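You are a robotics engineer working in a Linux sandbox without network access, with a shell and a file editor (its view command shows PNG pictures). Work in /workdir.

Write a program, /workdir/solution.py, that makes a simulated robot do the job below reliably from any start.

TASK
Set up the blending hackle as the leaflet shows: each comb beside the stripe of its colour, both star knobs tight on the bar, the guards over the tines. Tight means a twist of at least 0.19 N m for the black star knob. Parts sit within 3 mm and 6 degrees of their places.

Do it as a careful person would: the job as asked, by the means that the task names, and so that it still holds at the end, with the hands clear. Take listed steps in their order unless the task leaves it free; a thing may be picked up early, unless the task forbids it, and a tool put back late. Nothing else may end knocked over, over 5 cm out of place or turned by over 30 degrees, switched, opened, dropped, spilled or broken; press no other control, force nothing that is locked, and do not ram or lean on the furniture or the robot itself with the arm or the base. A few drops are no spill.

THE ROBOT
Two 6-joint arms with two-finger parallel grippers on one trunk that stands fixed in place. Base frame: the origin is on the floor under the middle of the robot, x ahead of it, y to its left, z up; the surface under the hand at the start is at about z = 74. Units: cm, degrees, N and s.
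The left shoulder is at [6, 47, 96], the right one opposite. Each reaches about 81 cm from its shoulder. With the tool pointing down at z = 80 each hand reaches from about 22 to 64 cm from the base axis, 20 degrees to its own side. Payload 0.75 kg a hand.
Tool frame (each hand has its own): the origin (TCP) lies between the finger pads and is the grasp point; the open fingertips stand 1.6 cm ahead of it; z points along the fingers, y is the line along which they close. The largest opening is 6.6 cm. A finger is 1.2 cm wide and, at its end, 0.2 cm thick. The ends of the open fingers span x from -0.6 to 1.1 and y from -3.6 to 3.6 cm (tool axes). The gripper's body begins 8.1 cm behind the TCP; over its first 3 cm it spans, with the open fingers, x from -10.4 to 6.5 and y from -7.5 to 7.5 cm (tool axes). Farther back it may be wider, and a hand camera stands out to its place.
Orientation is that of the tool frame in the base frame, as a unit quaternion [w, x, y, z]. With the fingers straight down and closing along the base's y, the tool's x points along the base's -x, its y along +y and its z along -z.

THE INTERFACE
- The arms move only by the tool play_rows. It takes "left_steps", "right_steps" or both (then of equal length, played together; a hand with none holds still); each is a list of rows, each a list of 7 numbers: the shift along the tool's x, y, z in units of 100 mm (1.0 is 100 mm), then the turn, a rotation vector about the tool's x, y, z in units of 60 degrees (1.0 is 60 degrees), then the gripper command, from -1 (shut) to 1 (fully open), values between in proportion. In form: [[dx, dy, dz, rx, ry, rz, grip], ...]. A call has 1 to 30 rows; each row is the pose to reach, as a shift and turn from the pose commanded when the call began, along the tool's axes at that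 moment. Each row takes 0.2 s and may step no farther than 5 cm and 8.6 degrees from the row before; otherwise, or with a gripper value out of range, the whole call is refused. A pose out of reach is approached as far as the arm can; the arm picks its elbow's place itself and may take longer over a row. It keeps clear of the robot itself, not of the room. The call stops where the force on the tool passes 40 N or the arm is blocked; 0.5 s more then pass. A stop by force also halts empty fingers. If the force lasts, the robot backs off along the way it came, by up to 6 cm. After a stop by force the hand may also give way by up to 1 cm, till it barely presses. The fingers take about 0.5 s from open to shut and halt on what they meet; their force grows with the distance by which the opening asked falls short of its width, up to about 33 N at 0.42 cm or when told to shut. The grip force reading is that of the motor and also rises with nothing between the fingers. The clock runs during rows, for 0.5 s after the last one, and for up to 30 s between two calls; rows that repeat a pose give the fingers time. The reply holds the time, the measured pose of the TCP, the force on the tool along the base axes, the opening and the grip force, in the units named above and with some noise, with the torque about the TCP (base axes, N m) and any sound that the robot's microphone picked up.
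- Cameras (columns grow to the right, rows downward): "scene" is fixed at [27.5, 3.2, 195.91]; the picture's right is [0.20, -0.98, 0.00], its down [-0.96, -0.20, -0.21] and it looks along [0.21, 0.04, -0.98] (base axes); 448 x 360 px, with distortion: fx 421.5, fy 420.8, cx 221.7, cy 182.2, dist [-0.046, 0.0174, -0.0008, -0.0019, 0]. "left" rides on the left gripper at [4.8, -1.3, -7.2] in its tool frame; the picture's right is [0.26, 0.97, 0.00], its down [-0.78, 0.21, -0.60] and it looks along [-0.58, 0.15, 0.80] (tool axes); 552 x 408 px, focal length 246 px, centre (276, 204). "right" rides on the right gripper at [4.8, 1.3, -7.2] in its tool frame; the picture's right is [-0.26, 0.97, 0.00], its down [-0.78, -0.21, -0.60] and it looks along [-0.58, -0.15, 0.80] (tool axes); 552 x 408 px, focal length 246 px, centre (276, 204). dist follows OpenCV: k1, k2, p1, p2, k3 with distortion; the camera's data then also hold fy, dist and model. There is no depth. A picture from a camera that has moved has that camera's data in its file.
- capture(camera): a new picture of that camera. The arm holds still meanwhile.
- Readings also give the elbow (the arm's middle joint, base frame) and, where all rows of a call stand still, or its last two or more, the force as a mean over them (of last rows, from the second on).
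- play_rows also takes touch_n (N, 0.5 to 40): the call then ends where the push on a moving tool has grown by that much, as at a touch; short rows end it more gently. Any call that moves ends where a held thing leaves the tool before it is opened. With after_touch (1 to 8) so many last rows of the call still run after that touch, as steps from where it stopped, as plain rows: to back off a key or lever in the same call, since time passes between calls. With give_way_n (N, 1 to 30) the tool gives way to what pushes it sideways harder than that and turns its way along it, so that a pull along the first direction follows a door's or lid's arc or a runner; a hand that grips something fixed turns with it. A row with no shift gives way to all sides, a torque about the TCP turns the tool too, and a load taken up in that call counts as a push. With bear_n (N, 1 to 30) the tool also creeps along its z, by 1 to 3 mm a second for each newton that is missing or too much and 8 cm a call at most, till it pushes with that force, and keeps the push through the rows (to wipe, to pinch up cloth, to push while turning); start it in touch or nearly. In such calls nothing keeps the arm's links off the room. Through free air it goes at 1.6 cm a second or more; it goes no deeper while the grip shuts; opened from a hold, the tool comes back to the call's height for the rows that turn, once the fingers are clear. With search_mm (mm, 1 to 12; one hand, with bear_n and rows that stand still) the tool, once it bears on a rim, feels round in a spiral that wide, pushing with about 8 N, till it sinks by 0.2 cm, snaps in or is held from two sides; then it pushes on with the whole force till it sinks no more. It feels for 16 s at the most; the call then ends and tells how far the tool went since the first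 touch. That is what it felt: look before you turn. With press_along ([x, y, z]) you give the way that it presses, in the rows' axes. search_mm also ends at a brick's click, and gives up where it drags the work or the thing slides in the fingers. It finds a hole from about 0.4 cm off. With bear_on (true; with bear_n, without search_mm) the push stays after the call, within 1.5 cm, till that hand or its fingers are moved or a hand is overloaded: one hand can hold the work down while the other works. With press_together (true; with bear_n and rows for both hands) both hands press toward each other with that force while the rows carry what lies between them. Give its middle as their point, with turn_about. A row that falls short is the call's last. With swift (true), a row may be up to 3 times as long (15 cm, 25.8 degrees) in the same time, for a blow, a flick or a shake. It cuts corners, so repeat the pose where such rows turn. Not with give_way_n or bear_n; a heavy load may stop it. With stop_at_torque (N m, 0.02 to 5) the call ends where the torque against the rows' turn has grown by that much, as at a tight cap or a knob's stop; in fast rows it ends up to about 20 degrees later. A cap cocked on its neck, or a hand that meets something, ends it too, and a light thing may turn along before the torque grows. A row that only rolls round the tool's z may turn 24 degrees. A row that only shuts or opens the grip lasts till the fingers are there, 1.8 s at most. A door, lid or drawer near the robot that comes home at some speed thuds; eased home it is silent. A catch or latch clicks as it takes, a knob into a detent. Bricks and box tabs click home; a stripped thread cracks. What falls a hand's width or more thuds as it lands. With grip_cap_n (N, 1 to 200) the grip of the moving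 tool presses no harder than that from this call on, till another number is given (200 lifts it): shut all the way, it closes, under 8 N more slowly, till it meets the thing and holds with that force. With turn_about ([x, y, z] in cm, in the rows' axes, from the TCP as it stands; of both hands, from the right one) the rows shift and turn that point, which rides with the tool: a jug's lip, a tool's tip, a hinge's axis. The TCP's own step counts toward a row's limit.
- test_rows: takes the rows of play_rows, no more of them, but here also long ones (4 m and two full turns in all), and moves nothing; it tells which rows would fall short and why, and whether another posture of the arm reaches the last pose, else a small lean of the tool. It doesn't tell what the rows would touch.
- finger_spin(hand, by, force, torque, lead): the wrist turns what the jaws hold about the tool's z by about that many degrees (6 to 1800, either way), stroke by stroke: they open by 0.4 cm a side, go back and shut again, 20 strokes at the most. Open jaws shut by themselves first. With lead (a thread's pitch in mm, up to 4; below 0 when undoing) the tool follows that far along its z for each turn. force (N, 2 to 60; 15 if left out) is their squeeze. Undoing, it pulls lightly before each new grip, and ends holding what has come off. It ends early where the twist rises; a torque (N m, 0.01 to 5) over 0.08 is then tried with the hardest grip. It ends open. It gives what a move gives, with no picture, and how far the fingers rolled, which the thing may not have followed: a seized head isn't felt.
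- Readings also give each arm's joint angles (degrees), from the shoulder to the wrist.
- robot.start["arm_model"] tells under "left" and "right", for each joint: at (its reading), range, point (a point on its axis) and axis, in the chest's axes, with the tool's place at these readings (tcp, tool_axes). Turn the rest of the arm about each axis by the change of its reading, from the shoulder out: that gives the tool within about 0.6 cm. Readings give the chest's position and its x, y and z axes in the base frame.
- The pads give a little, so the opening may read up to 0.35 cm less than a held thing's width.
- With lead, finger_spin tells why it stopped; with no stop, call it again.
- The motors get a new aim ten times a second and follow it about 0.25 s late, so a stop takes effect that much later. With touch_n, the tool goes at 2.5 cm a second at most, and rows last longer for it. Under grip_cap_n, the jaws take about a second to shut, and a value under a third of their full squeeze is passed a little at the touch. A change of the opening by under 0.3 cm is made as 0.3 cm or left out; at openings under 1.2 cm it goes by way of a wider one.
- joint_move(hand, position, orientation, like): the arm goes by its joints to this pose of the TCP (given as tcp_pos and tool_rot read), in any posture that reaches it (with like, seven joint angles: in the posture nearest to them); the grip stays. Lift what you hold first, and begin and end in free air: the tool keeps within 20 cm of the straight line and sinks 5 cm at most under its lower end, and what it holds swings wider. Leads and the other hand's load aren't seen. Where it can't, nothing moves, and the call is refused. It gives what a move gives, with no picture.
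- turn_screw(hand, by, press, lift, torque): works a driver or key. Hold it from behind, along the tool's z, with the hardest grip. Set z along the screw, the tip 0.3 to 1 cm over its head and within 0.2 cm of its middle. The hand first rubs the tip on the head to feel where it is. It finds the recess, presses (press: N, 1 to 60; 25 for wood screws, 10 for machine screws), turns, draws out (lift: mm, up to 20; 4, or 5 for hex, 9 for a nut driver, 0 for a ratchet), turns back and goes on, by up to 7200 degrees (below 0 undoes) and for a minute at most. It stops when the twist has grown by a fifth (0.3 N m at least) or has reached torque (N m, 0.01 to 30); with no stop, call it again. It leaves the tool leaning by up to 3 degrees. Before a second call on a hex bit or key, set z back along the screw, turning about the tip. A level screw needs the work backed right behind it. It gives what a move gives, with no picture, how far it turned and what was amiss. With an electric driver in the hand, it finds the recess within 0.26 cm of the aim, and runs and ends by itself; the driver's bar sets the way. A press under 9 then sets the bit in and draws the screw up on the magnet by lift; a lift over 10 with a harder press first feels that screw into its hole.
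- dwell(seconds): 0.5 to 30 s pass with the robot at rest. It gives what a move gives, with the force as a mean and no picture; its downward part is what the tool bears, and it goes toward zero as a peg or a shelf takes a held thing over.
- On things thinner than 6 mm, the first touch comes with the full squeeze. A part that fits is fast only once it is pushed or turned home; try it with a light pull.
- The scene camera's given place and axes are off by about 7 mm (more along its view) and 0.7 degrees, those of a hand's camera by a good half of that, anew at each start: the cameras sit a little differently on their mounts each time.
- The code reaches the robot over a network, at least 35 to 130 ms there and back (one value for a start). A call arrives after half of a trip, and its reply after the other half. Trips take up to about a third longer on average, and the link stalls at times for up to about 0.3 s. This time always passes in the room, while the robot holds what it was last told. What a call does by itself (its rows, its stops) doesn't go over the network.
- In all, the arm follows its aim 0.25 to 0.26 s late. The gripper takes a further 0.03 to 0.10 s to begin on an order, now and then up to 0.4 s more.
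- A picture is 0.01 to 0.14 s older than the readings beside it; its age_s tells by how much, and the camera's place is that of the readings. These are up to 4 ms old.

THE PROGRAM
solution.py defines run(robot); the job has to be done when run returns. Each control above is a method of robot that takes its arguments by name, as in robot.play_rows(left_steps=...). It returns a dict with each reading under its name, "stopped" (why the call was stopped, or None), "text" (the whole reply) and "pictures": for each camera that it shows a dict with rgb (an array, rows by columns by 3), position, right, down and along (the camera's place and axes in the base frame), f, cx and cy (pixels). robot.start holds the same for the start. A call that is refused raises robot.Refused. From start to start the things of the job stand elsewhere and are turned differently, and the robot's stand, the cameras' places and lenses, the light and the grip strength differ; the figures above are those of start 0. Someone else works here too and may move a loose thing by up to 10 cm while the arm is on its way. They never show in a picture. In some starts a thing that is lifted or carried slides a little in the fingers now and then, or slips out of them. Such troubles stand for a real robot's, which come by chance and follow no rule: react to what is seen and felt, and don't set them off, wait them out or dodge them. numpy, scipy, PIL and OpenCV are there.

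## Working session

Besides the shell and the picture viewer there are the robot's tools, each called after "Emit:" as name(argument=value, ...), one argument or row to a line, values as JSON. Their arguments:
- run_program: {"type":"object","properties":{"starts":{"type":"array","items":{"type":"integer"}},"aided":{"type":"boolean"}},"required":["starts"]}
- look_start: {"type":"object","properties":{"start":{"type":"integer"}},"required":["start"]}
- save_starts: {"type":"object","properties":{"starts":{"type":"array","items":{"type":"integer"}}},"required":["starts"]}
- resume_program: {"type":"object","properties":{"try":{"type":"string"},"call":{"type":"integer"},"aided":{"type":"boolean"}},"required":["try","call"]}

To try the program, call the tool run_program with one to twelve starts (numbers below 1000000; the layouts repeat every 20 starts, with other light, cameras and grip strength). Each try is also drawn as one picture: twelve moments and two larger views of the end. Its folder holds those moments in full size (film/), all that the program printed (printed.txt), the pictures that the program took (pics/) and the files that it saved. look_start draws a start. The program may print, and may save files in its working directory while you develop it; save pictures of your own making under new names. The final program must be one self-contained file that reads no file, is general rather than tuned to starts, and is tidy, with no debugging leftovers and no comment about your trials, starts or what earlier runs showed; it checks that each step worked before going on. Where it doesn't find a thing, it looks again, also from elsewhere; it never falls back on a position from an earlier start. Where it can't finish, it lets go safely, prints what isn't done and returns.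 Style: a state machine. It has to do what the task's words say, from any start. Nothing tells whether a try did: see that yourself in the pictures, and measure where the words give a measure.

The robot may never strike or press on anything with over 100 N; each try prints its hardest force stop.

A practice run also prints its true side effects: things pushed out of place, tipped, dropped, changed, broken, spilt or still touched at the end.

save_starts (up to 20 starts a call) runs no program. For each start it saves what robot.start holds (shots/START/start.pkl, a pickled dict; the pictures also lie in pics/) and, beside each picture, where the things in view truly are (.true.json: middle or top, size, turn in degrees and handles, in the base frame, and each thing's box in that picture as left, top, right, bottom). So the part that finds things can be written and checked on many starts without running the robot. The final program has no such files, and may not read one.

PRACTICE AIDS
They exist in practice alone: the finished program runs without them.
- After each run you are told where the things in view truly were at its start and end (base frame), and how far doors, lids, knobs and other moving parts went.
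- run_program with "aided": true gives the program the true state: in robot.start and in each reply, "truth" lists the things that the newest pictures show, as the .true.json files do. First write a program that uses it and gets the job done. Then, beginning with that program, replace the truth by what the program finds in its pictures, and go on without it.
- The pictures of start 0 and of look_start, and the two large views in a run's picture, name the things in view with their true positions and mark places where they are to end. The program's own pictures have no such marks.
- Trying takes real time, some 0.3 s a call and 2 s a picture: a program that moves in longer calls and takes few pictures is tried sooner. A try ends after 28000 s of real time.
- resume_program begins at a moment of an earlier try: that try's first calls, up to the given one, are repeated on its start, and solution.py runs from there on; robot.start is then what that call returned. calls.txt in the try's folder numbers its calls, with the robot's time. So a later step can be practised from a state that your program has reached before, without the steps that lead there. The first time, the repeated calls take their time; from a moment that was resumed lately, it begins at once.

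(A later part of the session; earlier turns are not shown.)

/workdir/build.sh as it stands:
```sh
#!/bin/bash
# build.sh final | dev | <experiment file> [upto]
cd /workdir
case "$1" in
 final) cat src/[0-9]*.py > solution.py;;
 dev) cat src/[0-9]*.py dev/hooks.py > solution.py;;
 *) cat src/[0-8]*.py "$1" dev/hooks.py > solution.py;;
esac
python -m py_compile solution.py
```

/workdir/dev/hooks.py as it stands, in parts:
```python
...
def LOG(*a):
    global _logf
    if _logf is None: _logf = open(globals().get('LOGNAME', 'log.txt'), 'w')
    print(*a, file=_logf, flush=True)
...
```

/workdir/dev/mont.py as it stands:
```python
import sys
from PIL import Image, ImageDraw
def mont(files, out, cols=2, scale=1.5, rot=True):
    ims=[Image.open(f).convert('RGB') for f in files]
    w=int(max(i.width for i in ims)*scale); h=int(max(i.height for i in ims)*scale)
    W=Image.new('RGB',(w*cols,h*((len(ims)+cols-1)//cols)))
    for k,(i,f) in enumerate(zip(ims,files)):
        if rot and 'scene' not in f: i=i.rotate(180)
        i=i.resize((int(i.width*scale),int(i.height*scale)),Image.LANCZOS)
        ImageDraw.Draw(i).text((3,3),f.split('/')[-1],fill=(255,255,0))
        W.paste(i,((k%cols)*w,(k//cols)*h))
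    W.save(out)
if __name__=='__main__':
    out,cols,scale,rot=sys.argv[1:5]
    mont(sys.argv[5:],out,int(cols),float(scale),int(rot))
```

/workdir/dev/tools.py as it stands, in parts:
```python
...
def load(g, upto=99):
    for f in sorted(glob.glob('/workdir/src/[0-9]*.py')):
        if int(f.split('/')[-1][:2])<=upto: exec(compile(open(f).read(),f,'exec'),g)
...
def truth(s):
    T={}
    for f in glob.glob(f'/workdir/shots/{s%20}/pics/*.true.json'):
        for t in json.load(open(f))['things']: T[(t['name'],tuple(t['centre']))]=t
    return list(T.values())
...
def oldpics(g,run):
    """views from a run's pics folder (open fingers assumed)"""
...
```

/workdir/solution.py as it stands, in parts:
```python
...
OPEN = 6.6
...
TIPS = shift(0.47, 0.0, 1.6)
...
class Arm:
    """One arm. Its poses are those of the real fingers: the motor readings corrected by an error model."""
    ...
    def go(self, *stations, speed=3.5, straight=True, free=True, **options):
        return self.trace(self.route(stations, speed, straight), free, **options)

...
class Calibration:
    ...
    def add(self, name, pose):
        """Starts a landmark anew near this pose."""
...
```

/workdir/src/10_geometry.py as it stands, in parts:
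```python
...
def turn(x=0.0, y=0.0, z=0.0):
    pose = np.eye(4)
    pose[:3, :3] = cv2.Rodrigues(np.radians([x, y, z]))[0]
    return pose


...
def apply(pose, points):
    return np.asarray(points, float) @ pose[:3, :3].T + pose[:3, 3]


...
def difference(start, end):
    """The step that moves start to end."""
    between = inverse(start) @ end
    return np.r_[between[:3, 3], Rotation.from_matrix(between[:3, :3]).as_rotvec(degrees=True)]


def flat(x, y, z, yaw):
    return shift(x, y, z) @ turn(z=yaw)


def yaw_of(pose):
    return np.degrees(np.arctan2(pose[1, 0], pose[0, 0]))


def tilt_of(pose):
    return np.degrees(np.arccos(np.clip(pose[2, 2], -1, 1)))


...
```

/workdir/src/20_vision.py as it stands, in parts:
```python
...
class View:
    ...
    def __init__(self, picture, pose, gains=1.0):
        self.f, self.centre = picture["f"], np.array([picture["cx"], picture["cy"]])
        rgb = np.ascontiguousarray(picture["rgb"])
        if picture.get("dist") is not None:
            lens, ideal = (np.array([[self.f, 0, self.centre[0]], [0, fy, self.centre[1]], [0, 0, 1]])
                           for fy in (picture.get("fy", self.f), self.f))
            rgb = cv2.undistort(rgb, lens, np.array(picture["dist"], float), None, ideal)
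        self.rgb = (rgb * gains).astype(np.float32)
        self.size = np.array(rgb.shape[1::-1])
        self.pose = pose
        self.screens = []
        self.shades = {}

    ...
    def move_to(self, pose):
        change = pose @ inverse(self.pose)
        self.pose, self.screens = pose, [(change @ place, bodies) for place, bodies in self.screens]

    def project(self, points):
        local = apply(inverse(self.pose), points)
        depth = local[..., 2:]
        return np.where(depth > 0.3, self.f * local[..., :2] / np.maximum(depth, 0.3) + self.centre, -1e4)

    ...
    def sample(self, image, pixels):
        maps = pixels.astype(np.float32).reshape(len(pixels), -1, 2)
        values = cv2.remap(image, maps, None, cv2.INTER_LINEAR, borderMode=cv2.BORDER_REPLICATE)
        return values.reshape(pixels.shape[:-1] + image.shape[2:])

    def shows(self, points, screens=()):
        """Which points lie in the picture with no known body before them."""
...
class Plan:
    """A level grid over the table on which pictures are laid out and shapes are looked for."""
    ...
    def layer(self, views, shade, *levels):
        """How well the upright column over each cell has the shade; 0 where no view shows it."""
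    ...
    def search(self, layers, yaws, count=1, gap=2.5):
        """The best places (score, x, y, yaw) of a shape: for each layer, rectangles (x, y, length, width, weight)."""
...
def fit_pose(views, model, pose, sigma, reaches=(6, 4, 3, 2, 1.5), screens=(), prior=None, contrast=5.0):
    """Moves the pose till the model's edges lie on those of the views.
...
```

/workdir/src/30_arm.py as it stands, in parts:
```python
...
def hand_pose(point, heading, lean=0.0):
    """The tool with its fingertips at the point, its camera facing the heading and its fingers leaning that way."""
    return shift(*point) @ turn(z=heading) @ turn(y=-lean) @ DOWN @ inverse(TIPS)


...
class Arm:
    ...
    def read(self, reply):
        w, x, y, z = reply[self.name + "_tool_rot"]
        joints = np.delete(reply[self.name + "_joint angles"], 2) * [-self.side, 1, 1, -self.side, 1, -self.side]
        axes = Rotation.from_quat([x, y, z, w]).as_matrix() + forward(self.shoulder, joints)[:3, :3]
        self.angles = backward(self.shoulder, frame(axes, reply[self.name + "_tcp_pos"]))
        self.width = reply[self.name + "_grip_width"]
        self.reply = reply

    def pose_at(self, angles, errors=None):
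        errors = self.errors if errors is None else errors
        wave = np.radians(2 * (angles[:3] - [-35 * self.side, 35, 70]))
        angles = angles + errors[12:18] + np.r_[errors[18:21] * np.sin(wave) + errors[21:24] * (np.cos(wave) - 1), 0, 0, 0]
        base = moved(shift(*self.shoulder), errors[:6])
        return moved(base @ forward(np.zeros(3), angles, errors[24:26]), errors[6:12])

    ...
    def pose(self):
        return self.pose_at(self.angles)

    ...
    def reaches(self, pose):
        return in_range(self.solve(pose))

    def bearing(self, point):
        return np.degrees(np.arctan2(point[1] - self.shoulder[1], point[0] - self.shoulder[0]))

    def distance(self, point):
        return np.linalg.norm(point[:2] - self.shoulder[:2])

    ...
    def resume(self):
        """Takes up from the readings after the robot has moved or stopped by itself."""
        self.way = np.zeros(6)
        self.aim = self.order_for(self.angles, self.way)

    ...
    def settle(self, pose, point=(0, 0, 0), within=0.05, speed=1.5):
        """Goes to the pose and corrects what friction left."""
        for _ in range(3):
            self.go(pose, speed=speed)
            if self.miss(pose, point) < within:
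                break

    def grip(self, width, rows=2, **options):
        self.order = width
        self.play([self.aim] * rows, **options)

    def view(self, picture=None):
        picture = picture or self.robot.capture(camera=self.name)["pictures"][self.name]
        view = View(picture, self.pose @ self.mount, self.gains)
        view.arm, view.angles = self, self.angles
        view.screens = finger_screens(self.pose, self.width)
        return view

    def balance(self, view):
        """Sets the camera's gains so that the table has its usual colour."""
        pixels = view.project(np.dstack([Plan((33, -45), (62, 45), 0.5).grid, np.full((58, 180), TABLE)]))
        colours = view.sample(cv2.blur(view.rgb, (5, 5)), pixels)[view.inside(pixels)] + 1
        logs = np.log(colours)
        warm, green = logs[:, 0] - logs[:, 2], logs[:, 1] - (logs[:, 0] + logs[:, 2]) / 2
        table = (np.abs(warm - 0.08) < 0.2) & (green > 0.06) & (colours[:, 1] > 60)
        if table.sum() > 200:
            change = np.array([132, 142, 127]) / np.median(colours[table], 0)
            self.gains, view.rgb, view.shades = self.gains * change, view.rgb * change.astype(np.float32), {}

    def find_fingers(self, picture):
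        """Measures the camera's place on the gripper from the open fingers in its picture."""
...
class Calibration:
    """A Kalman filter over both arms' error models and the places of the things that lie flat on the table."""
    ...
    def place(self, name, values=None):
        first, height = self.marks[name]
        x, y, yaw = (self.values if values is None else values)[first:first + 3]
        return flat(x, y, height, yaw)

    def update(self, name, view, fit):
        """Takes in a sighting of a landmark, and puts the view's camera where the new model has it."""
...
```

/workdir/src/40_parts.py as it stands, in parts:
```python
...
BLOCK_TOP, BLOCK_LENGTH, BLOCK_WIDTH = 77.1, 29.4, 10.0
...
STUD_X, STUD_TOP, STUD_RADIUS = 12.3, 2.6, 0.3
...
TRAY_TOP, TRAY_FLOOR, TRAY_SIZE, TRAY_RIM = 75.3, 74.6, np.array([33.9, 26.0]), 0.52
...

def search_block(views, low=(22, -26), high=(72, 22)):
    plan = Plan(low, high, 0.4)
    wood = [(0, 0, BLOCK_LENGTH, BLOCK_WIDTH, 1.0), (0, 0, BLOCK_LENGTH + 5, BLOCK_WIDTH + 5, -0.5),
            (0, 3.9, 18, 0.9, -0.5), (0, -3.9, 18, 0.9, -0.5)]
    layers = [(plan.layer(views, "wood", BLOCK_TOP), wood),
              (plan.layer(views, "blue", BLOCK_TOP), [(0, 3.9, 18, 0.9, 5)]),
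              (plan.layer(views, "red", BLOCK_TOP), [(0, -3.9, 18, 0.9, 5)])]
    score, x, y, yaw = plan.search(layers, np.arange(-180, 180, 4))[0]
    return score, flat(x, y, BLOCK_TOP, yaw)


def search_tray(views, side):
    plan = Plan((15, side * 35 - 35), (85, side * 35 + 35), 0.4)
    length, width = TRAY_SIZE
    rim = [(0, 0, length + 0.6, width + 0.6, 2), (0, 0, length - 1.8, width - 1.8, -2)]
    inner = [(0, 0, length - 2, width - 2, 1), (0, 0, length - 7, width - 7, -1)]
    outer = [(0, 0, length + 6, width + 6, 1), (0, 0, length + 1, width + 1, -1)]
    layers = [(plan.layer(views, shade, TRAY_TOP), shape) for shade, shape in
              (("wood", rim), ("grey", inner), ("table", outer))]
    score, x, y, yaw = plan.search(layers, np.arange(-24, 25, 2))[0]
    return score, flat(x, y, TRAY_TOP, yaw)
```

View /workdir/tmp/a.png

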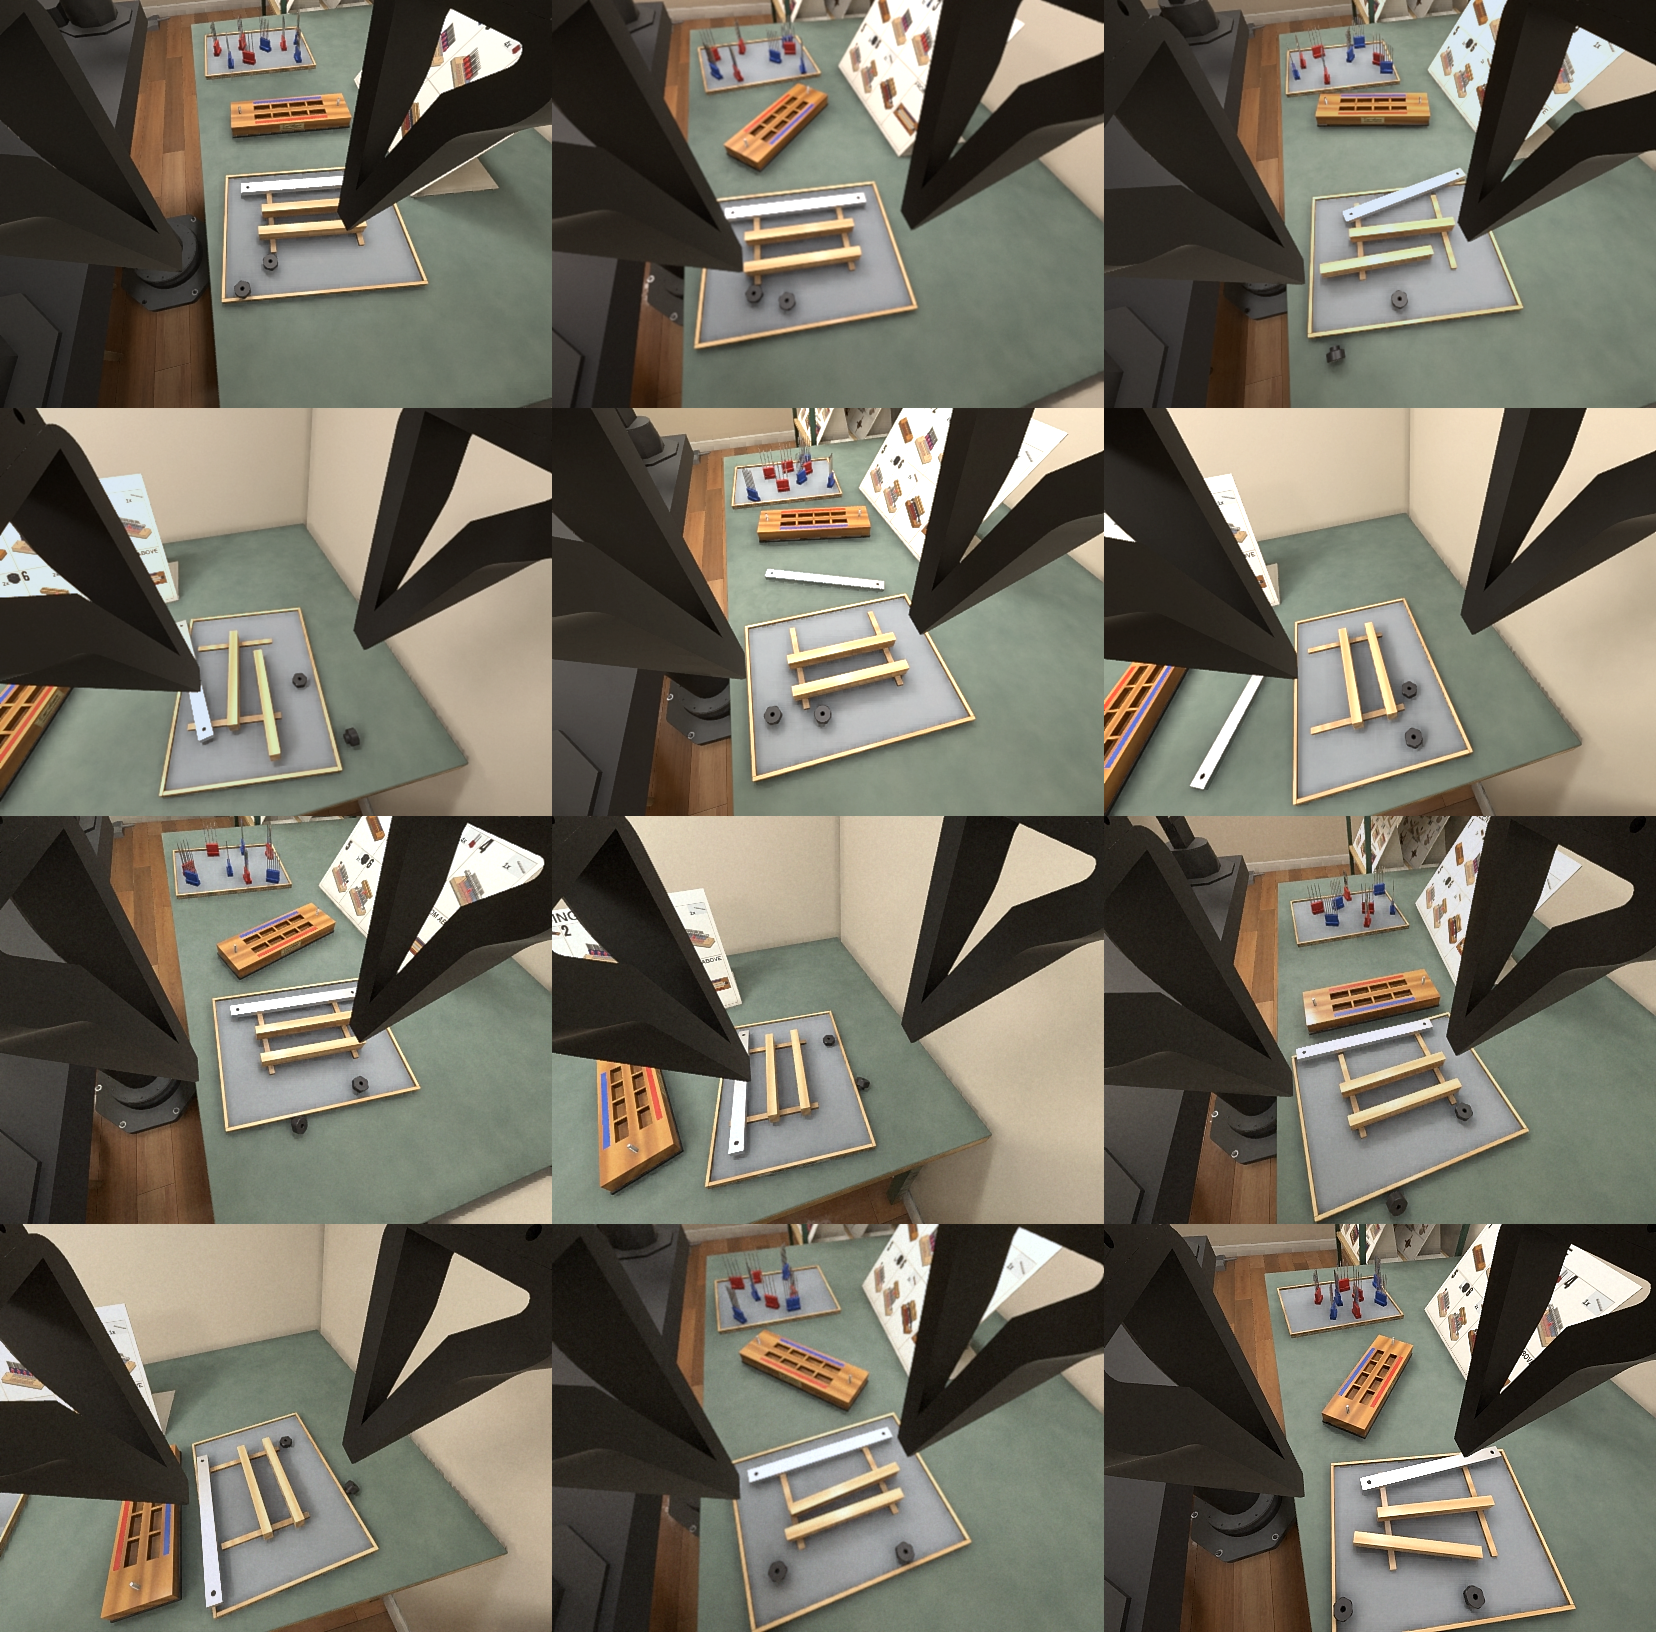

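```bash
cd /workdir; python - <<'E'
import re
s=open('src/20_vision.py').read()
s=s.replace("self.rgb = (rgb * gains).astype(np.float32)","self.rgb = np.minimum(rgb * gains, 255 * np.min(gains)).astype(np.float32)")
s+='''

def best_fit(views, model, guesses, sigma, reaches, screens=(), enough=0.85):
    """The best of the fits from several first guesses."""
    fits = []
    for guess in guesses:
        fits.append(fit_pose(views, model, guess, sigma, reaches, screens))
        if fits[-1].share > enough and fits[-1].count > 15:
            break
    return max(fits, key=lambda fit: fit.count * fit.share ** 2)
'''
open('src/20_vision.py','w').write(s)
s=open('src/40_parts.py').read()
a=s.index('def search_block'); b=s.index('def search_tray')
s=s[:a]+'''def search_block(views):
    plan = Plan((16, -36), (78, 32), 0.4)
    top = [(0, 0, BLOCK_LENGTH, BLOCK_WIDTH, 1.0), (0, 3.9, 18, 0.9, -1), (0, -3.9, 18, 0.9, -1)]
    around = [(0, 0, BLOCK_LENGTH + 6, BLOCK_WIDTH + 6, 1.0), (0, 0, BLOCK_LENGTH, BLOCK_WIDTH, -1.0)]
    layers = [(plan.layer(views, "wood", BLOCK_TOP), top), (plan.layer(views, "table", BLOCK_TOP), around),
              (plan.layer(views, "blue", BLOCK_TOP), [(0, 3.9, 18, 0.9, 4)]),
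              (plan.layer(views, "red", BLOCK_TOP), [(0, -3.9, 18, 0.9, 4)])]
    return [flat(x, y, BLOCK_TOP, yaw + flip) for _, x, y, yaw in plan.search(layers, np.arange(-180, 180, 4), 2)
            for flip in (0, 180)]


'''+s[b:]
open('src/40_parts.py','w').write(s)
s=open('src/30_arm.py').read()
s=s.replace("self.gains, view.rgb, view.shades = self.gains * change, view.rgb * change.astype(np.float32), {}","self.gains = self.gains * change\n            view.rgb, view.shades = np.minimum(view.rgb * change, 255 * self.gains.min()).astype(np.float32), {}")
open('src/30_arm.py','w').write(s)
E
cat >> dev/tools.py <<'E'
def balanced(g,run):
    arms,V=oldpics(g,run)
    for a in arms.values():
        vs=[v for v in V if v.arm is a and v.n]; a.balance(vs[0])
        for v in vs[1:]: v.rgb=np.minimum(v.rgb*a.gains,255*a.gains.min()).astype('f4')
    return arms,V
E
cat > tmp/m.py <<'E'
import sys,time; sys.path.insert(0,'dev')
from tools import *; load(globals())
for s in (0,1,4,7,10,13,14,17):
    arms,V=balanced(globals(),'009_start%d'%s)
    T=[t for t in truth(s) if t['name']=='hackle block'][0]
    out=[]
    for v in V[4:8]:
        t=time.time()
        G=search_block([v]); f=best_fit([v],block_model,G,[3,3,1.5,4,4,8],(10,8,6,4,3,2,1.5))
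        out.append('%s %.0f sh%.2f n%d (%.1fs)'%(f.pose[:2,3].round(0),yaw_of(f.pose),f.share,f.count,time.time()-t))
    print(s,T['centre'][:2],T['yaw'],' | '.join(out))
E
python tmp/m.py
```

```text
0 [55.4, -0.4] -6.0 [58.  2.] -9 sh1.00 n329 (0.6s) | [52.  7.] -13 sh0.66 n171 (0.7s) | [57.  0.] -9 sh1.00 n304 (0.6s) | [59. -0.] -9 sh1.00 n240 (0.6s)
1 [45.2, 0.8] -137.0 [45.  2.] -136 sh0.98 n357 (0.6s) | [45.  0.] -136 sh0.92 n231 (0.6s) | [44.  1.] -136 sh0.94 n334 (0.6s) | [44.  2.] -136 sh0.96 n234 (0.6s)
4 [51.9, 5.6] -14.0 [52.  5.] -12 sh1.00 n357 (0.6s) | [53.  5.] -12 sh1.00 n259 (0.6s) | [54.  6.] -16 sh1.00 n222 (0.6s) | [54.  2.] 165 sh0.56 n135 (0.7s)
7 [51.4, 6.8] 168.0 [50.  5.] 169 sh0.97 n353 (0.6s) | [52.  4.] 170 sh1.00 n264 (0.7s) | [54.  6.] 168 sh1.00 n251 (0.6s) | [53.  5.] -12 sh0.98 n228 (0.7s)
10 [56.8, -4.6] 20.0 [57. -4.] 19 sh1.00 n221 (0.6s) | [56. -5.] 19 sh1.00 n237 (0.7s) | [56. -3.] 22 sh0.96 n307 (0.6s) | [55. -2.] 22 sh1.00 n247 (0.7s)
13 [48.4, -13.9] -178.0 [ 49. -14.] -176 sh1.00 n286 (0.7s) | [ 51. -11.] 4 sh0.53 n125 (0.7s) | [ 51. -16.] -179 sh0.94 n329 (0.6s) | [ 49. -17.] -179 sh1.00 n283 (0.6s)
14 [45.4, -8.6] -45.0 [46. -8.] -46 sh0.99 n326 (0.6s) | [44. -7.] -47 sh0.98 n231 (0.6s) | [46. -7.] -46 sh0.99 n380 (0.6s) | [47. -8.] -45 sh0.97 n260 (0.6s)
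17 [53.4, -10.8] 49.0 [ 55. -10.] 51 sh1.00 n237 (0.6s) | [ 56. -11.] 51 sh0.96 n215 (0.6s) | [ 54. -11.] 52 sh0.99 n330 (0.6s) | [ 51. -10.] 51 sh1.00 n266 (0.6s)
```

```bash
cd /workdir; python - <<'E'
s=open('src/40_parts.py').read()
a=s.index('def search_block'); b=s.index('def search_tray')
t=s[a:b].replace('''    return [flat(x, y, BLOCK_TOP, yaw + flip) for _, x, y, yaw in plan.search(layers, np.arange(-180, 180, 4), 2)
            for flip in (0, 180)]
''','''    return [flat(x, y, BLOCK_TOP, yaw) for _, x, y, yaw in plan.search(layers, np.arange(-180, 180, 4), 3)]


def with_blue_left(view, block):
    """The block's pose, turned round if its bluer stripe lies on the wrong side."""
    warmth = []
    for y in (3.9, -3.9):
        points = apply(block, np.linspace((-8, y, 0), (8, y, 0), 33))
        colours = view.sample(view.rgb, view.project(points))[view.shows(points)] + 8
        warmth.append(np.log(colours[:, 0] / colours[:, 2]).mean() if len(colours) else 0.4)
    return block if warmth[0] < warmth[1] else block @ turn(z=180)
''')
open('src/40_parts.py','w').write(s[:a]+t+s[b:])
E
cat > dev/common.py <<'E'

class S: pass
def begin(robot):
    s = S(); s.robot = robot
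    s.arms = s.left, s.right = [Arm(robot, n) for n in ("left", "right")]
    for a in s.arms: a.find_fingers(robot.start["pictures"][a.name])
    s.cal = Calibration(s.arms); s.block = None; s.screens = []; s.balanced = set()
    return s
def look(s, a, p, h, lean):
    a.go(hand_pose(p, h, lean), straight=False); v = a.view()
    if a not in s.balanced: a.balance(v); s.balanced.add(a)
    return v
def see_block(s, v, screens=()):
    wide = (10, 8, 6, 4, 3, 2, 1.5); f = None
    if s.block is not None: f = fit_pose([v], block_model, s.block, [2, 2, 1, 3, 3, 5], wide, screens)
    if f is None or f.share < .7:
        f = best_fit([v], block_model, search_block([v]), [3, 3, 1.5, 4, 4, 8], wide, screens)
        f = fit_pose([v], block_model, with_blue_left(v, f.pose), [1, 1, 1, 3, 3, 3], (4, 3, 2, 1.5), screens)
    if f.share < .7: LOG('block not seen', f.share); return None
    if s.block is None: s.cal.add('block', flat(*f.pose[:2, 3], BLOCK_TOP, yaw_of(f.pose)))
    p = s.cal.update('block', v, f); s.block = s.cal.place('block')
    LOG('block', p[:3, 3], '%.1f tilt %.1f share %.2f n %d surprise %.1f' % (yaw_of(p), tilt_of(p), f.share, f.count, s.cal.surprise), 'resid', difference(s.block, p))
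    return p
def see_tray(s, v, side):
    name = 'tray%d' % side
    g = s.cal.place(name) if name in s.cal.marks else search_tray([v], side)[1]
    f = fit_pose([v], tray_model, g, [3, 3, 1.5, 3, 3, 5], (12, 10, 8, 6, 4, 3, 2, 1.5))
    if f.share < .6:
        f = fit_pose([v], tray_model, search_tray([v], side)[1], [3, 3, 1.5, 3, 3, 5], (10, 8, 6, 4, 3, 2, 1.5))
    if f.share < .6: LOG('tray not seen', f.share); return
    if name not in s.cal.marks: s.cal.add(name, flat(*f.pose[:2, 3], TRAY_TOP, yaw_of(f.pose)))
    p = s.cal.update(name, v, f); LOG(name, p[:3, 3], '%.1f share %.2f surprise %.1f' % (yaw_of(p), f.share, s.cal.surprise))
def survey(s, arms):
    s.V = {}
    for a in arms:
        k = a.side
        v1 = look(s, a, (29, 35 * k, 108), 0, 10); see_tray(s, v1, k)
        v2 = look(s, a, (42, 45 * k, 108), -90 * k, 0); see_tray(s, v2, k); see_block(s, v2)
        v3 = look(s, a, (36, 14 * k, 106), -90 * k, 5); see_block(s, v3)
        s.V[a.name] = [v1, v2, v3]
        for v in s.V[a.name]: v.move_to(a.pose_at(v.angles) @ a.mount)
        if a is not arms[-1]: a.go(hand_pose((30, 40 * k, 105), 0, 0), straight=False)
def least_lean(a, p, h):
    for lean in range(0, 50, 2):
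        if a.reaches(hand_pose(p, h, lean)): return lean
    return None
E
sed -i 's#cat src/\[0-8\]\*.py "$1"#cat src/[0-8]*.py dev/common.py "$1"#' build.sh
cat > dev/ex7.py <<'E'

def run(robot):
    s = begin(robot); a = s.left
    survey(s, [s.left])
    k = min((1, -1), key=lambda k: a.distance(apply(s.block, (k * STUD_X, 0, 0))))
    stud = lambda P, z: apply(P, (k * STUD_X, 0, z))
    h = a.bearing(stud(s.block, 0)); lean = least_lean(a, stud(s.block, .3), h) + 4
    LOG('stud', stud(s.block, 0), h, lean)
    a.go(hand_pose(stud(s.block, 10), h, lean), straight=False); see_block(s, a.view())
    a.settle(hand_pose(stud(s.block, 4), h, lean)); P = see_block(s, a.view())
    a.order = 3
    a.settle(hand_pose(stud(P, .4), h, lean)); a.view()
    a.grip(0, 4); a.view()
    LOG(robot.dwell(seconds=.5)['text'])
    p0 = (a.pose @ TIPS)[:3, 3]
    for dz in (.5, 1.0, 1.5, 2):
        a.go(hand_pose(p0 + [0, 0, dz], h, lean), speed=.4, free=False); a.view()
    a.go(hand_pose(p0 + [0, 0, 1], h, lean), speed=.4, free=False)
    goal = np.array([33, 10, p0[2] + 1])
    for t in (.3, .6, 1):
        p = p0 + [0, 0, 1] + t * (goal - p0 - [0, 0, 1])
        a.go(hand_pose(p, h, lean), speed=1, free=False); a.view()
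    a.go(hand_pose(goal - [0, 0, 1], h, lean), speed=.4, free=False)
    a.grip(3, 3); a.resume()
    a.go(hand_pose(goal + [0, 0, 8], h, lean)); a.grip(OPEN); see_block(s, a.view())
    a.go(hand_pose((30, 40, 105), 0, 0), straight=False)
E
./build.sh dev/ex7.py
```

```text
(no output)
```

Emit:
run_program(
  starts=[0,4],
)

```text
start 0: the program ran to its end; ended at 50 s after 40 calls; force stops 0; side effects: none; picture: runs/010_start0/film.png
truly, at the start (base frame, cm): hackle block middle [55.4, -0.4, 76.8], turned -6.0 degrees; fine blue comb middle [67.7, 37.7, 79.2], turned 63.0 degrees; fine blue comb middle [56.2, 35.3, 79.2], turned 127.0 degrees; fine blue comb middle [43.9, 28.5, 79.2], turned -96.0 degrees; fine blue comb middle [65.0, 26.8, 79.2], turned -91.0 degrees; coarse red comb middle [62.3, 35.0, 79.2], turned -95.0 degrees; coarse red comb middle [49.0, 38.6, 79.2], turned -115.0 degrees; coarse red comb middle [49.7, 28.7, 79.2], turned 145.0 degrees; coarse red comb middle [40.4, 36.9, 79.2], turned 72.0 degrees; clamp bar middle [53.8, -22.5, 75.9], turned -8.0 degrees; tine guard middle [53.0, -28.5, 76.6], turned -8.0 degrees; tine guard middle [51.6, -32.9, 76.6], turned -8.0 degrees; black star knob middle [37.7, -40.5, 75.5], turned 33.0 degrees; black star knob middle [43.0, -37.0, 75.5], turned -30.0 degrees; hackle bar tray middle [52.6, -30.9, 74.6], turned -98.0 degrees
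truly, at the end (base frame, cm): hackle block middle [53.5, 2.2, 76.8], turned -14.0 degrees; fine blue comb middle [67.7, 37.7, 79.2], turned 63.0 degrees; fine blue comb middle [56.2, 35.3, 79.2], turned 127.0 degrees; fine blue comb middle [43.9, 28.5, 79.2], turned -96.0 degrees; fine blue comb middle [65.0, 26.8, 79.2], turned -91.0 degrees; coarse red comb middle [62.3, 35.0, 79.2], turned -95.0 degrees; coarse red comb middle [49.0, 38.6, 79.2], turned -115.0 degrees; coarse red comb middle [49.7, 28.7, 79.2], turned 145.0 degrees; coarse red comb middle [40.4, 36.9, 79.2], turned 72.0 degrees; clamp bar middle [53.8, -22.5, 75.9], turned -8.0 degrees; tine guard middle [53.0, -28.5, 76.6], turned -8.0 degrees; tine guard middle [51.6, -32.9, 76.6], turned -8.0 degrees; black star knob middle [37.7, -40.5, 75.5], turned 33.0 degrees; black star knob middle [43.0, -37.0, 75.5], turned -30.0 degrees; hackle comb tray middle [53.3, 35.5, 74.6], turned -93.0 degrees; hackle bar tray middle [52.6, -30.9, 74.6], turned -98.0 degrees

start 4: the program ran to its end; ended at 44 s after 40 calls; force stops 0; side effects: none; picture: runs/010_start4/film.png
truly, at the start (base frame, cm): hackle block middle [51.9, 5.6, 76.8], turned -14.0 degrees; fine blue comb middle [55.2, 42.9, 79.2], turned -180.0 degrees; fine blue comb middle [50.8, 35.3, 79.2], turned -119.0 degrees; fine blue comb middle [32.5, 29.4, 79.2], turned 96.0 degrees; fine blue comb middle [60.4, 24.7, 79.2], turned -18.0 degrees; coarse red comb middle [59.1, 29.9, 79.2], turned -44.0 degrees; coarse red comb middle [40.7, 40.0, 79.2], turned -163.0 degrees; coarse red comb middle [41.6, 24.5, 79.2], turned 84.0 degrees; coarse red comb middle [35.0, 35.3, 79.2], turned 89.0 degrees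; clamp bar middle [52.6, -23.1, 75.9], turned 11.0 degrees; tine guard middle [49.2, -31.1, 76.6], turned -6.0 degrees; tine guard middle [43.5, -35.9, 76.5], turned 178.0 degrees; black star knob middle [34.4, -47.6, 75.3], turned -178.0 degrees; black star knob middle [45.5, -42.7, 75.5], turned -156.0 degrees; hackle comb tray middle [46.7, 32.0, 74.6], turned -93.0 degrees; hackle bar tray middle [48.9, -33.6, 74.6], turned -96.0 degrees
truly, at the end (base frame, cm): hackle block middle [50.1, 6.5, 76.8], turned -15.0 degrees; fine blue comb middle [55.2, 42.9, 79.2], turned -180.0 degrees; fine blue comb middle [50.8, 35.3, 79.2], turned -119.0 degrees; fine blue comb middle [32.5, 29.4, 79.2], turned 96.0 degrees; fine blue comb middle [60.4, 24.7, 79.2], turned -18.0 degrees; coarse red comb middle [59.1, 29.9, 79.2], turned -44.0 degrees; coarse red comb middle [40.7, 40.0, 79.2], turned -163.0 degrees; coarse red comb middle [41.6, 24.5, 79.2], turned 84.0 degrees; coarse red comb middle [35.0, 35.3, 79.2], turned 89.0 degrees; clamp bar middle [52.6, -23.1, 75.9], turned 11.0 degrees; tine guard middle [49.2, -31.1, 76.6], turned -6.0 degrees; tine guard middle [43.5, -35.9, 76.5], turned 178.0 degrees; black star knob middle [34.4, -47.6, 75.3], turned -178.0 degrees; black star knob middle [45.5, -42.7, 75.5], turned -156.0 degrees; hackle comb tray middle [46.7, 32.0, 74.6], turned -93.0 degrees; hackle bar tray middle [48.9, -33.6, 74.6], turned -96.0 degrees
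```

```bash
cd /workdir; cut -c1-230 runs/010_start0/log.txt; ls runs/010_start0/pics | grep png | tr '\n' ' '; python dev/mont.py tmp/a.png 3 1.0 1 $(ls runs/010_start0/pics/*left.png | tail -12)
```

```text
  #1 t4 l rows 15 tip [ 29.03  35.13 107.86] miss [ 0.03  0.13 -0.14] dq [ 0.43  0.07  0.18 -0.19 -0.03  0.46] w 6.6 F [4.9, -2.6, 4.1] 
  #2 view l V0
tray1 [52.87 34.11 75.29] -5.7 share 0.85 surprise 8.4
  #3 t8 l rows 16 tip [ 41.98  44.91 108.18] miss [-0.02 -0.09  0.18] dq [-0.16  0.02 -0.37  0.01  0.35 -0.15] w 6.6 F [-6.9, 1.3, -4.1] 
  #4 view l V1
tray1 [52.86 33.64 75.38] -5.3 share 0.97 surprise 1.2
block [53.48 -3.93 76.97] -8.3 tilt 0.6 share 0.98 n 234 surprise 2.3 resid [ 0.04 -0.12 -0.13  0.62  0.01  0.13]
  #5 t12 l rows 13 tip [ 36.06  13.79 105.98] miss [ 0.06 -0.21 -0.02] dq [-0.13  0.2  -0.24  0.01 -0.24 -0.12] w 6.6 F [-8.1, 6.4, -3.2] 
  #6 view l V2
block [54.62 -3.47 77.03] -7.8 tilt 1.7 share 0.99 n 268 surprise 7.2 resid [ 0.01  0.01 -0.07  1.61 -0.56  0.05]
stud [42.42 -1.81 77.1 ] -53.269975771419226 10
  #7 t15 l rows 11 tip [42.38 -1.47 87.01] miss [-0.04  0.34 -0.09] dq [ 0.06 -0.6   1.27  0.28 -0.26  0.03] w 6.6 F [-8.3, 12.5, -0.2] 
  #8 view l V3
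block [54.53 -3.39 77.2 ] -7.8 tilt 2.0 share 0.87 n 402 surprise 5.7 resid [-0.01  0.03  0.1   1.59 -1.21 -0.  ]
  #9 t17 l rows 6 tip [42.06 -1.86 81.  ] miss [-0.29 -0.11 -0.1 ] dq [-0.23  0.04  0.09 -0.12  0.08 -0.36] w 6.6 F [1.3, 0.3, 3.2] 
  #10 t18 l rows 2 tip [42.68 -1.78 81.27] miss [ 0.32 -0.03  0.17] dq [ 0.17 -0.03 -0.21  0.16 -0.3   0.4 ] w 6.6 F [1.6, -3.1, -5.0] 
  #11 t19 l rows 2 tip [42.17 -1.81 81.5 ] miss [-0.18 -0.07  0.4 ] dq [-0.09 -0.53  0.27 -0.24  0.16 -0.29] w 6.6 F [8.6, -11.3, -1.7] 
  #12 view l V4
block [54.52 -3.31 77.2 ] -7.6 tilt 1.0 share 0.87 n 389 surprise 2.7 resid [-0.01  0.05  0.1   0.51 -0.86  0.07]
  #13 t20 l rows 5 tip [42.28 -1.86 77.52] miss [-0.05 -0.18  0.11] dq [-0.1   0.25 -0.71 -0.14  0.45  0.15] w 3.0 F [1.8, -2.8, 10.0] 
  #14 t21 l rows 2 tip [42.23 -1.77 77.51] miss [-0.09 -0.09  0.09] dq [-0.09 -0.36  0.58 -0.09 -0.55 -0.23] w 3.0 F [10.6, -15.3, -0.9] 
  #15 t22 l rows 2 tip [42.3  -1.78 77.54] miss [-0.02 -0.11  0.12] dq [-0.08  0.03 -0.29 -0.01  0.18  0.19] w 3.0 F [-8.8, 9.5, 6.6] 
  #16 view l V5
  #17 grip l (0, 4) {} -> 0.52 33.4
  #18 view l V6
#19 dwell {'seconds': 0.5} clock: 25.3
clock: 25.3
left_tcp_pos: [43.77, 0.28, 79.01]
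left_tool_rot: [0.089, 0.483, 0.871, 0.027]
left_contact_force: [-2.5, 1.9, 8.2]
left_mean force: [-2.8, 1.45, 8.16]
left_torque: [0.01, 0.28, 0.04]
left_grip_width: 0.52
left_grip_force: 32.4
left_joint angles: [53.4, 57.4, 0.0, 49.0, -7.7, 65.8, -2.0]
left_elbow: [22.99, 24.09, 107.08]
right_tcp_pos: [31.66, -15.78, 107.58]
right_tool_rot: [-0.002, -0.002, 1.0, -0.007]
right_contact_force: [0.7, -0.4, 0.5]
right_mean force: [-0.2, -0.08, -0.08]
right_torque: [0.02, 0.01, 0.02]
right_grip_width: 6.6
right_grip_force: 0.0
right_joint angles: [50.8, 9.5, 0.0, 74.8, -0.3, 96.4, 50.5]
right_elbow: [12.8, -38.59, 124.58]
chest position: [-0.0, -0.01, 96.0]
chest axes: [[1.0, 0.0, 0.0002], [0.0, 1.0, -0.0001], [-0.0002, 0.0001, 1.0]]
  #20 t27 l rows 3 tip [42.37 -1.27 77.54] miss [ 0.08  0.54 -0.49] dq [ 0.35  0.28  0.3   0.05  0.39 -0.04] w 0.52 F [1.7, -4.0, -8.2] contact
  #21 view l V7
  #22 t28 l rows 4 tip [42.36 -1.19 77.51] miss [ 0.06  0.62 -1.03] dq [ 0.35  0.67  0.56  0.19 -0.11 -0.27] w 0.52 F [5.7, -7.7, -10.2] contact
  #23 view l V8
  #24 t30 l rows 5 tip [42.37 -1.04 77.5 ] miss [ 0.07  0.78 -1.53] dq [ 0.49  1.14  0.55  0.07 -0.16 -0.04] w 0.52 F [0.6, 0.9, -12.4] contact
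  #25 view l V9
  #26 t32 l rows 7 tip [42.38 -0.79 77.51] miss [ 0.09  1.02 -2.02] dq [ 0.63  1.43  0.91  0.09 -0.37  0.16] w 0.52 F [7.6, -7.0, -14.9] contact
  #27 view l V10
  #28 t34 l rows 5 tip [42.35 -1.11 77.54] miss [ 0.05  0.7  -1.  ] dq [ 0.5   0.62  0.56 -0.17  0.12  0.14] w 0.52 F [-6.7, 8.9, -8.6] contact
  #29 t36 l rows 7 tip [40.62  2.72 77.49] miss [ 1.11  0.99 -1.05] dq [ 1.31  1.    0.16  0.65 -0.79 -0.23] w 0.52 F [15.2, -15.1, -8.7] contact
  #30 view l V11
#31 play_rows {} clock: 37.6
  #31 t38 l rows 7 tip [37.63  5.19 77.68] miss [ 0.92 -0.08 -0.85] dq [ 0.69  2.45 -2.96  0.2   1.5  -0.15] w 0.0 F [-2.4, 5.0, 0.0] contact
  #32 view l V12
  #33 t40 l rows 9 tip [33.   10.01 78.22] miss [ 0.    0.01 -0.32] dq [-0.15  0.54 -0.26  0.55  0.08 -0.51] w 0.0 F [5.7, -7.5, -3.9] contact
  #34 view l V13
  #35 t41 l rows 3 tip [33.07 10.08 77.29] miss [ 0.07  0.08 -0.24] dq [ 0.13  0.27  0.09  0.01 -0.34  0.07] w 0.0 F [0.2, -2.4, 3.1] contact
  #36 grip l (3, 3) {} -> 3.0 0.0
  #37 t45 l rows 6 tip [32.85 10.06 85.79] miss [-0.15  0.06 -0.74] dq [-0.13  1.09 -0.28  0.07  0.35 -0.04] w 3.0 F [0.9, -1.6, -5.7] 
  #38 grip l (6.6,) {} -> 6.6 0.0
  #39 view l V14
block [52.94 -0.72 77.08] -15.7 tilt 0.6 share 0.98 n 465 surprise 0.7 resid [ 0.    0.   -0.02  0.38 -0.48  0.01]
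  #40 t50 l rows 15 tip [ 29.92  40.02 104.86] miss [-0.08  0.02 -0.14] dq [ 0.29 -0.45  0.63 -0.35 -0.59  0.34] w 6.6 F [5.7, -2.5, 2.0] 
real time 45
000_left.png 000_right.png 000_scene.png 002_left.png 005_left.png 007_left.png 010_left.png 014_left.png 019_left.png 021_left.png 025_left.png 027_left.png 029_left.png 032_left.png 035_left.png 038_left.png 040_left.png 046_left.png 
```

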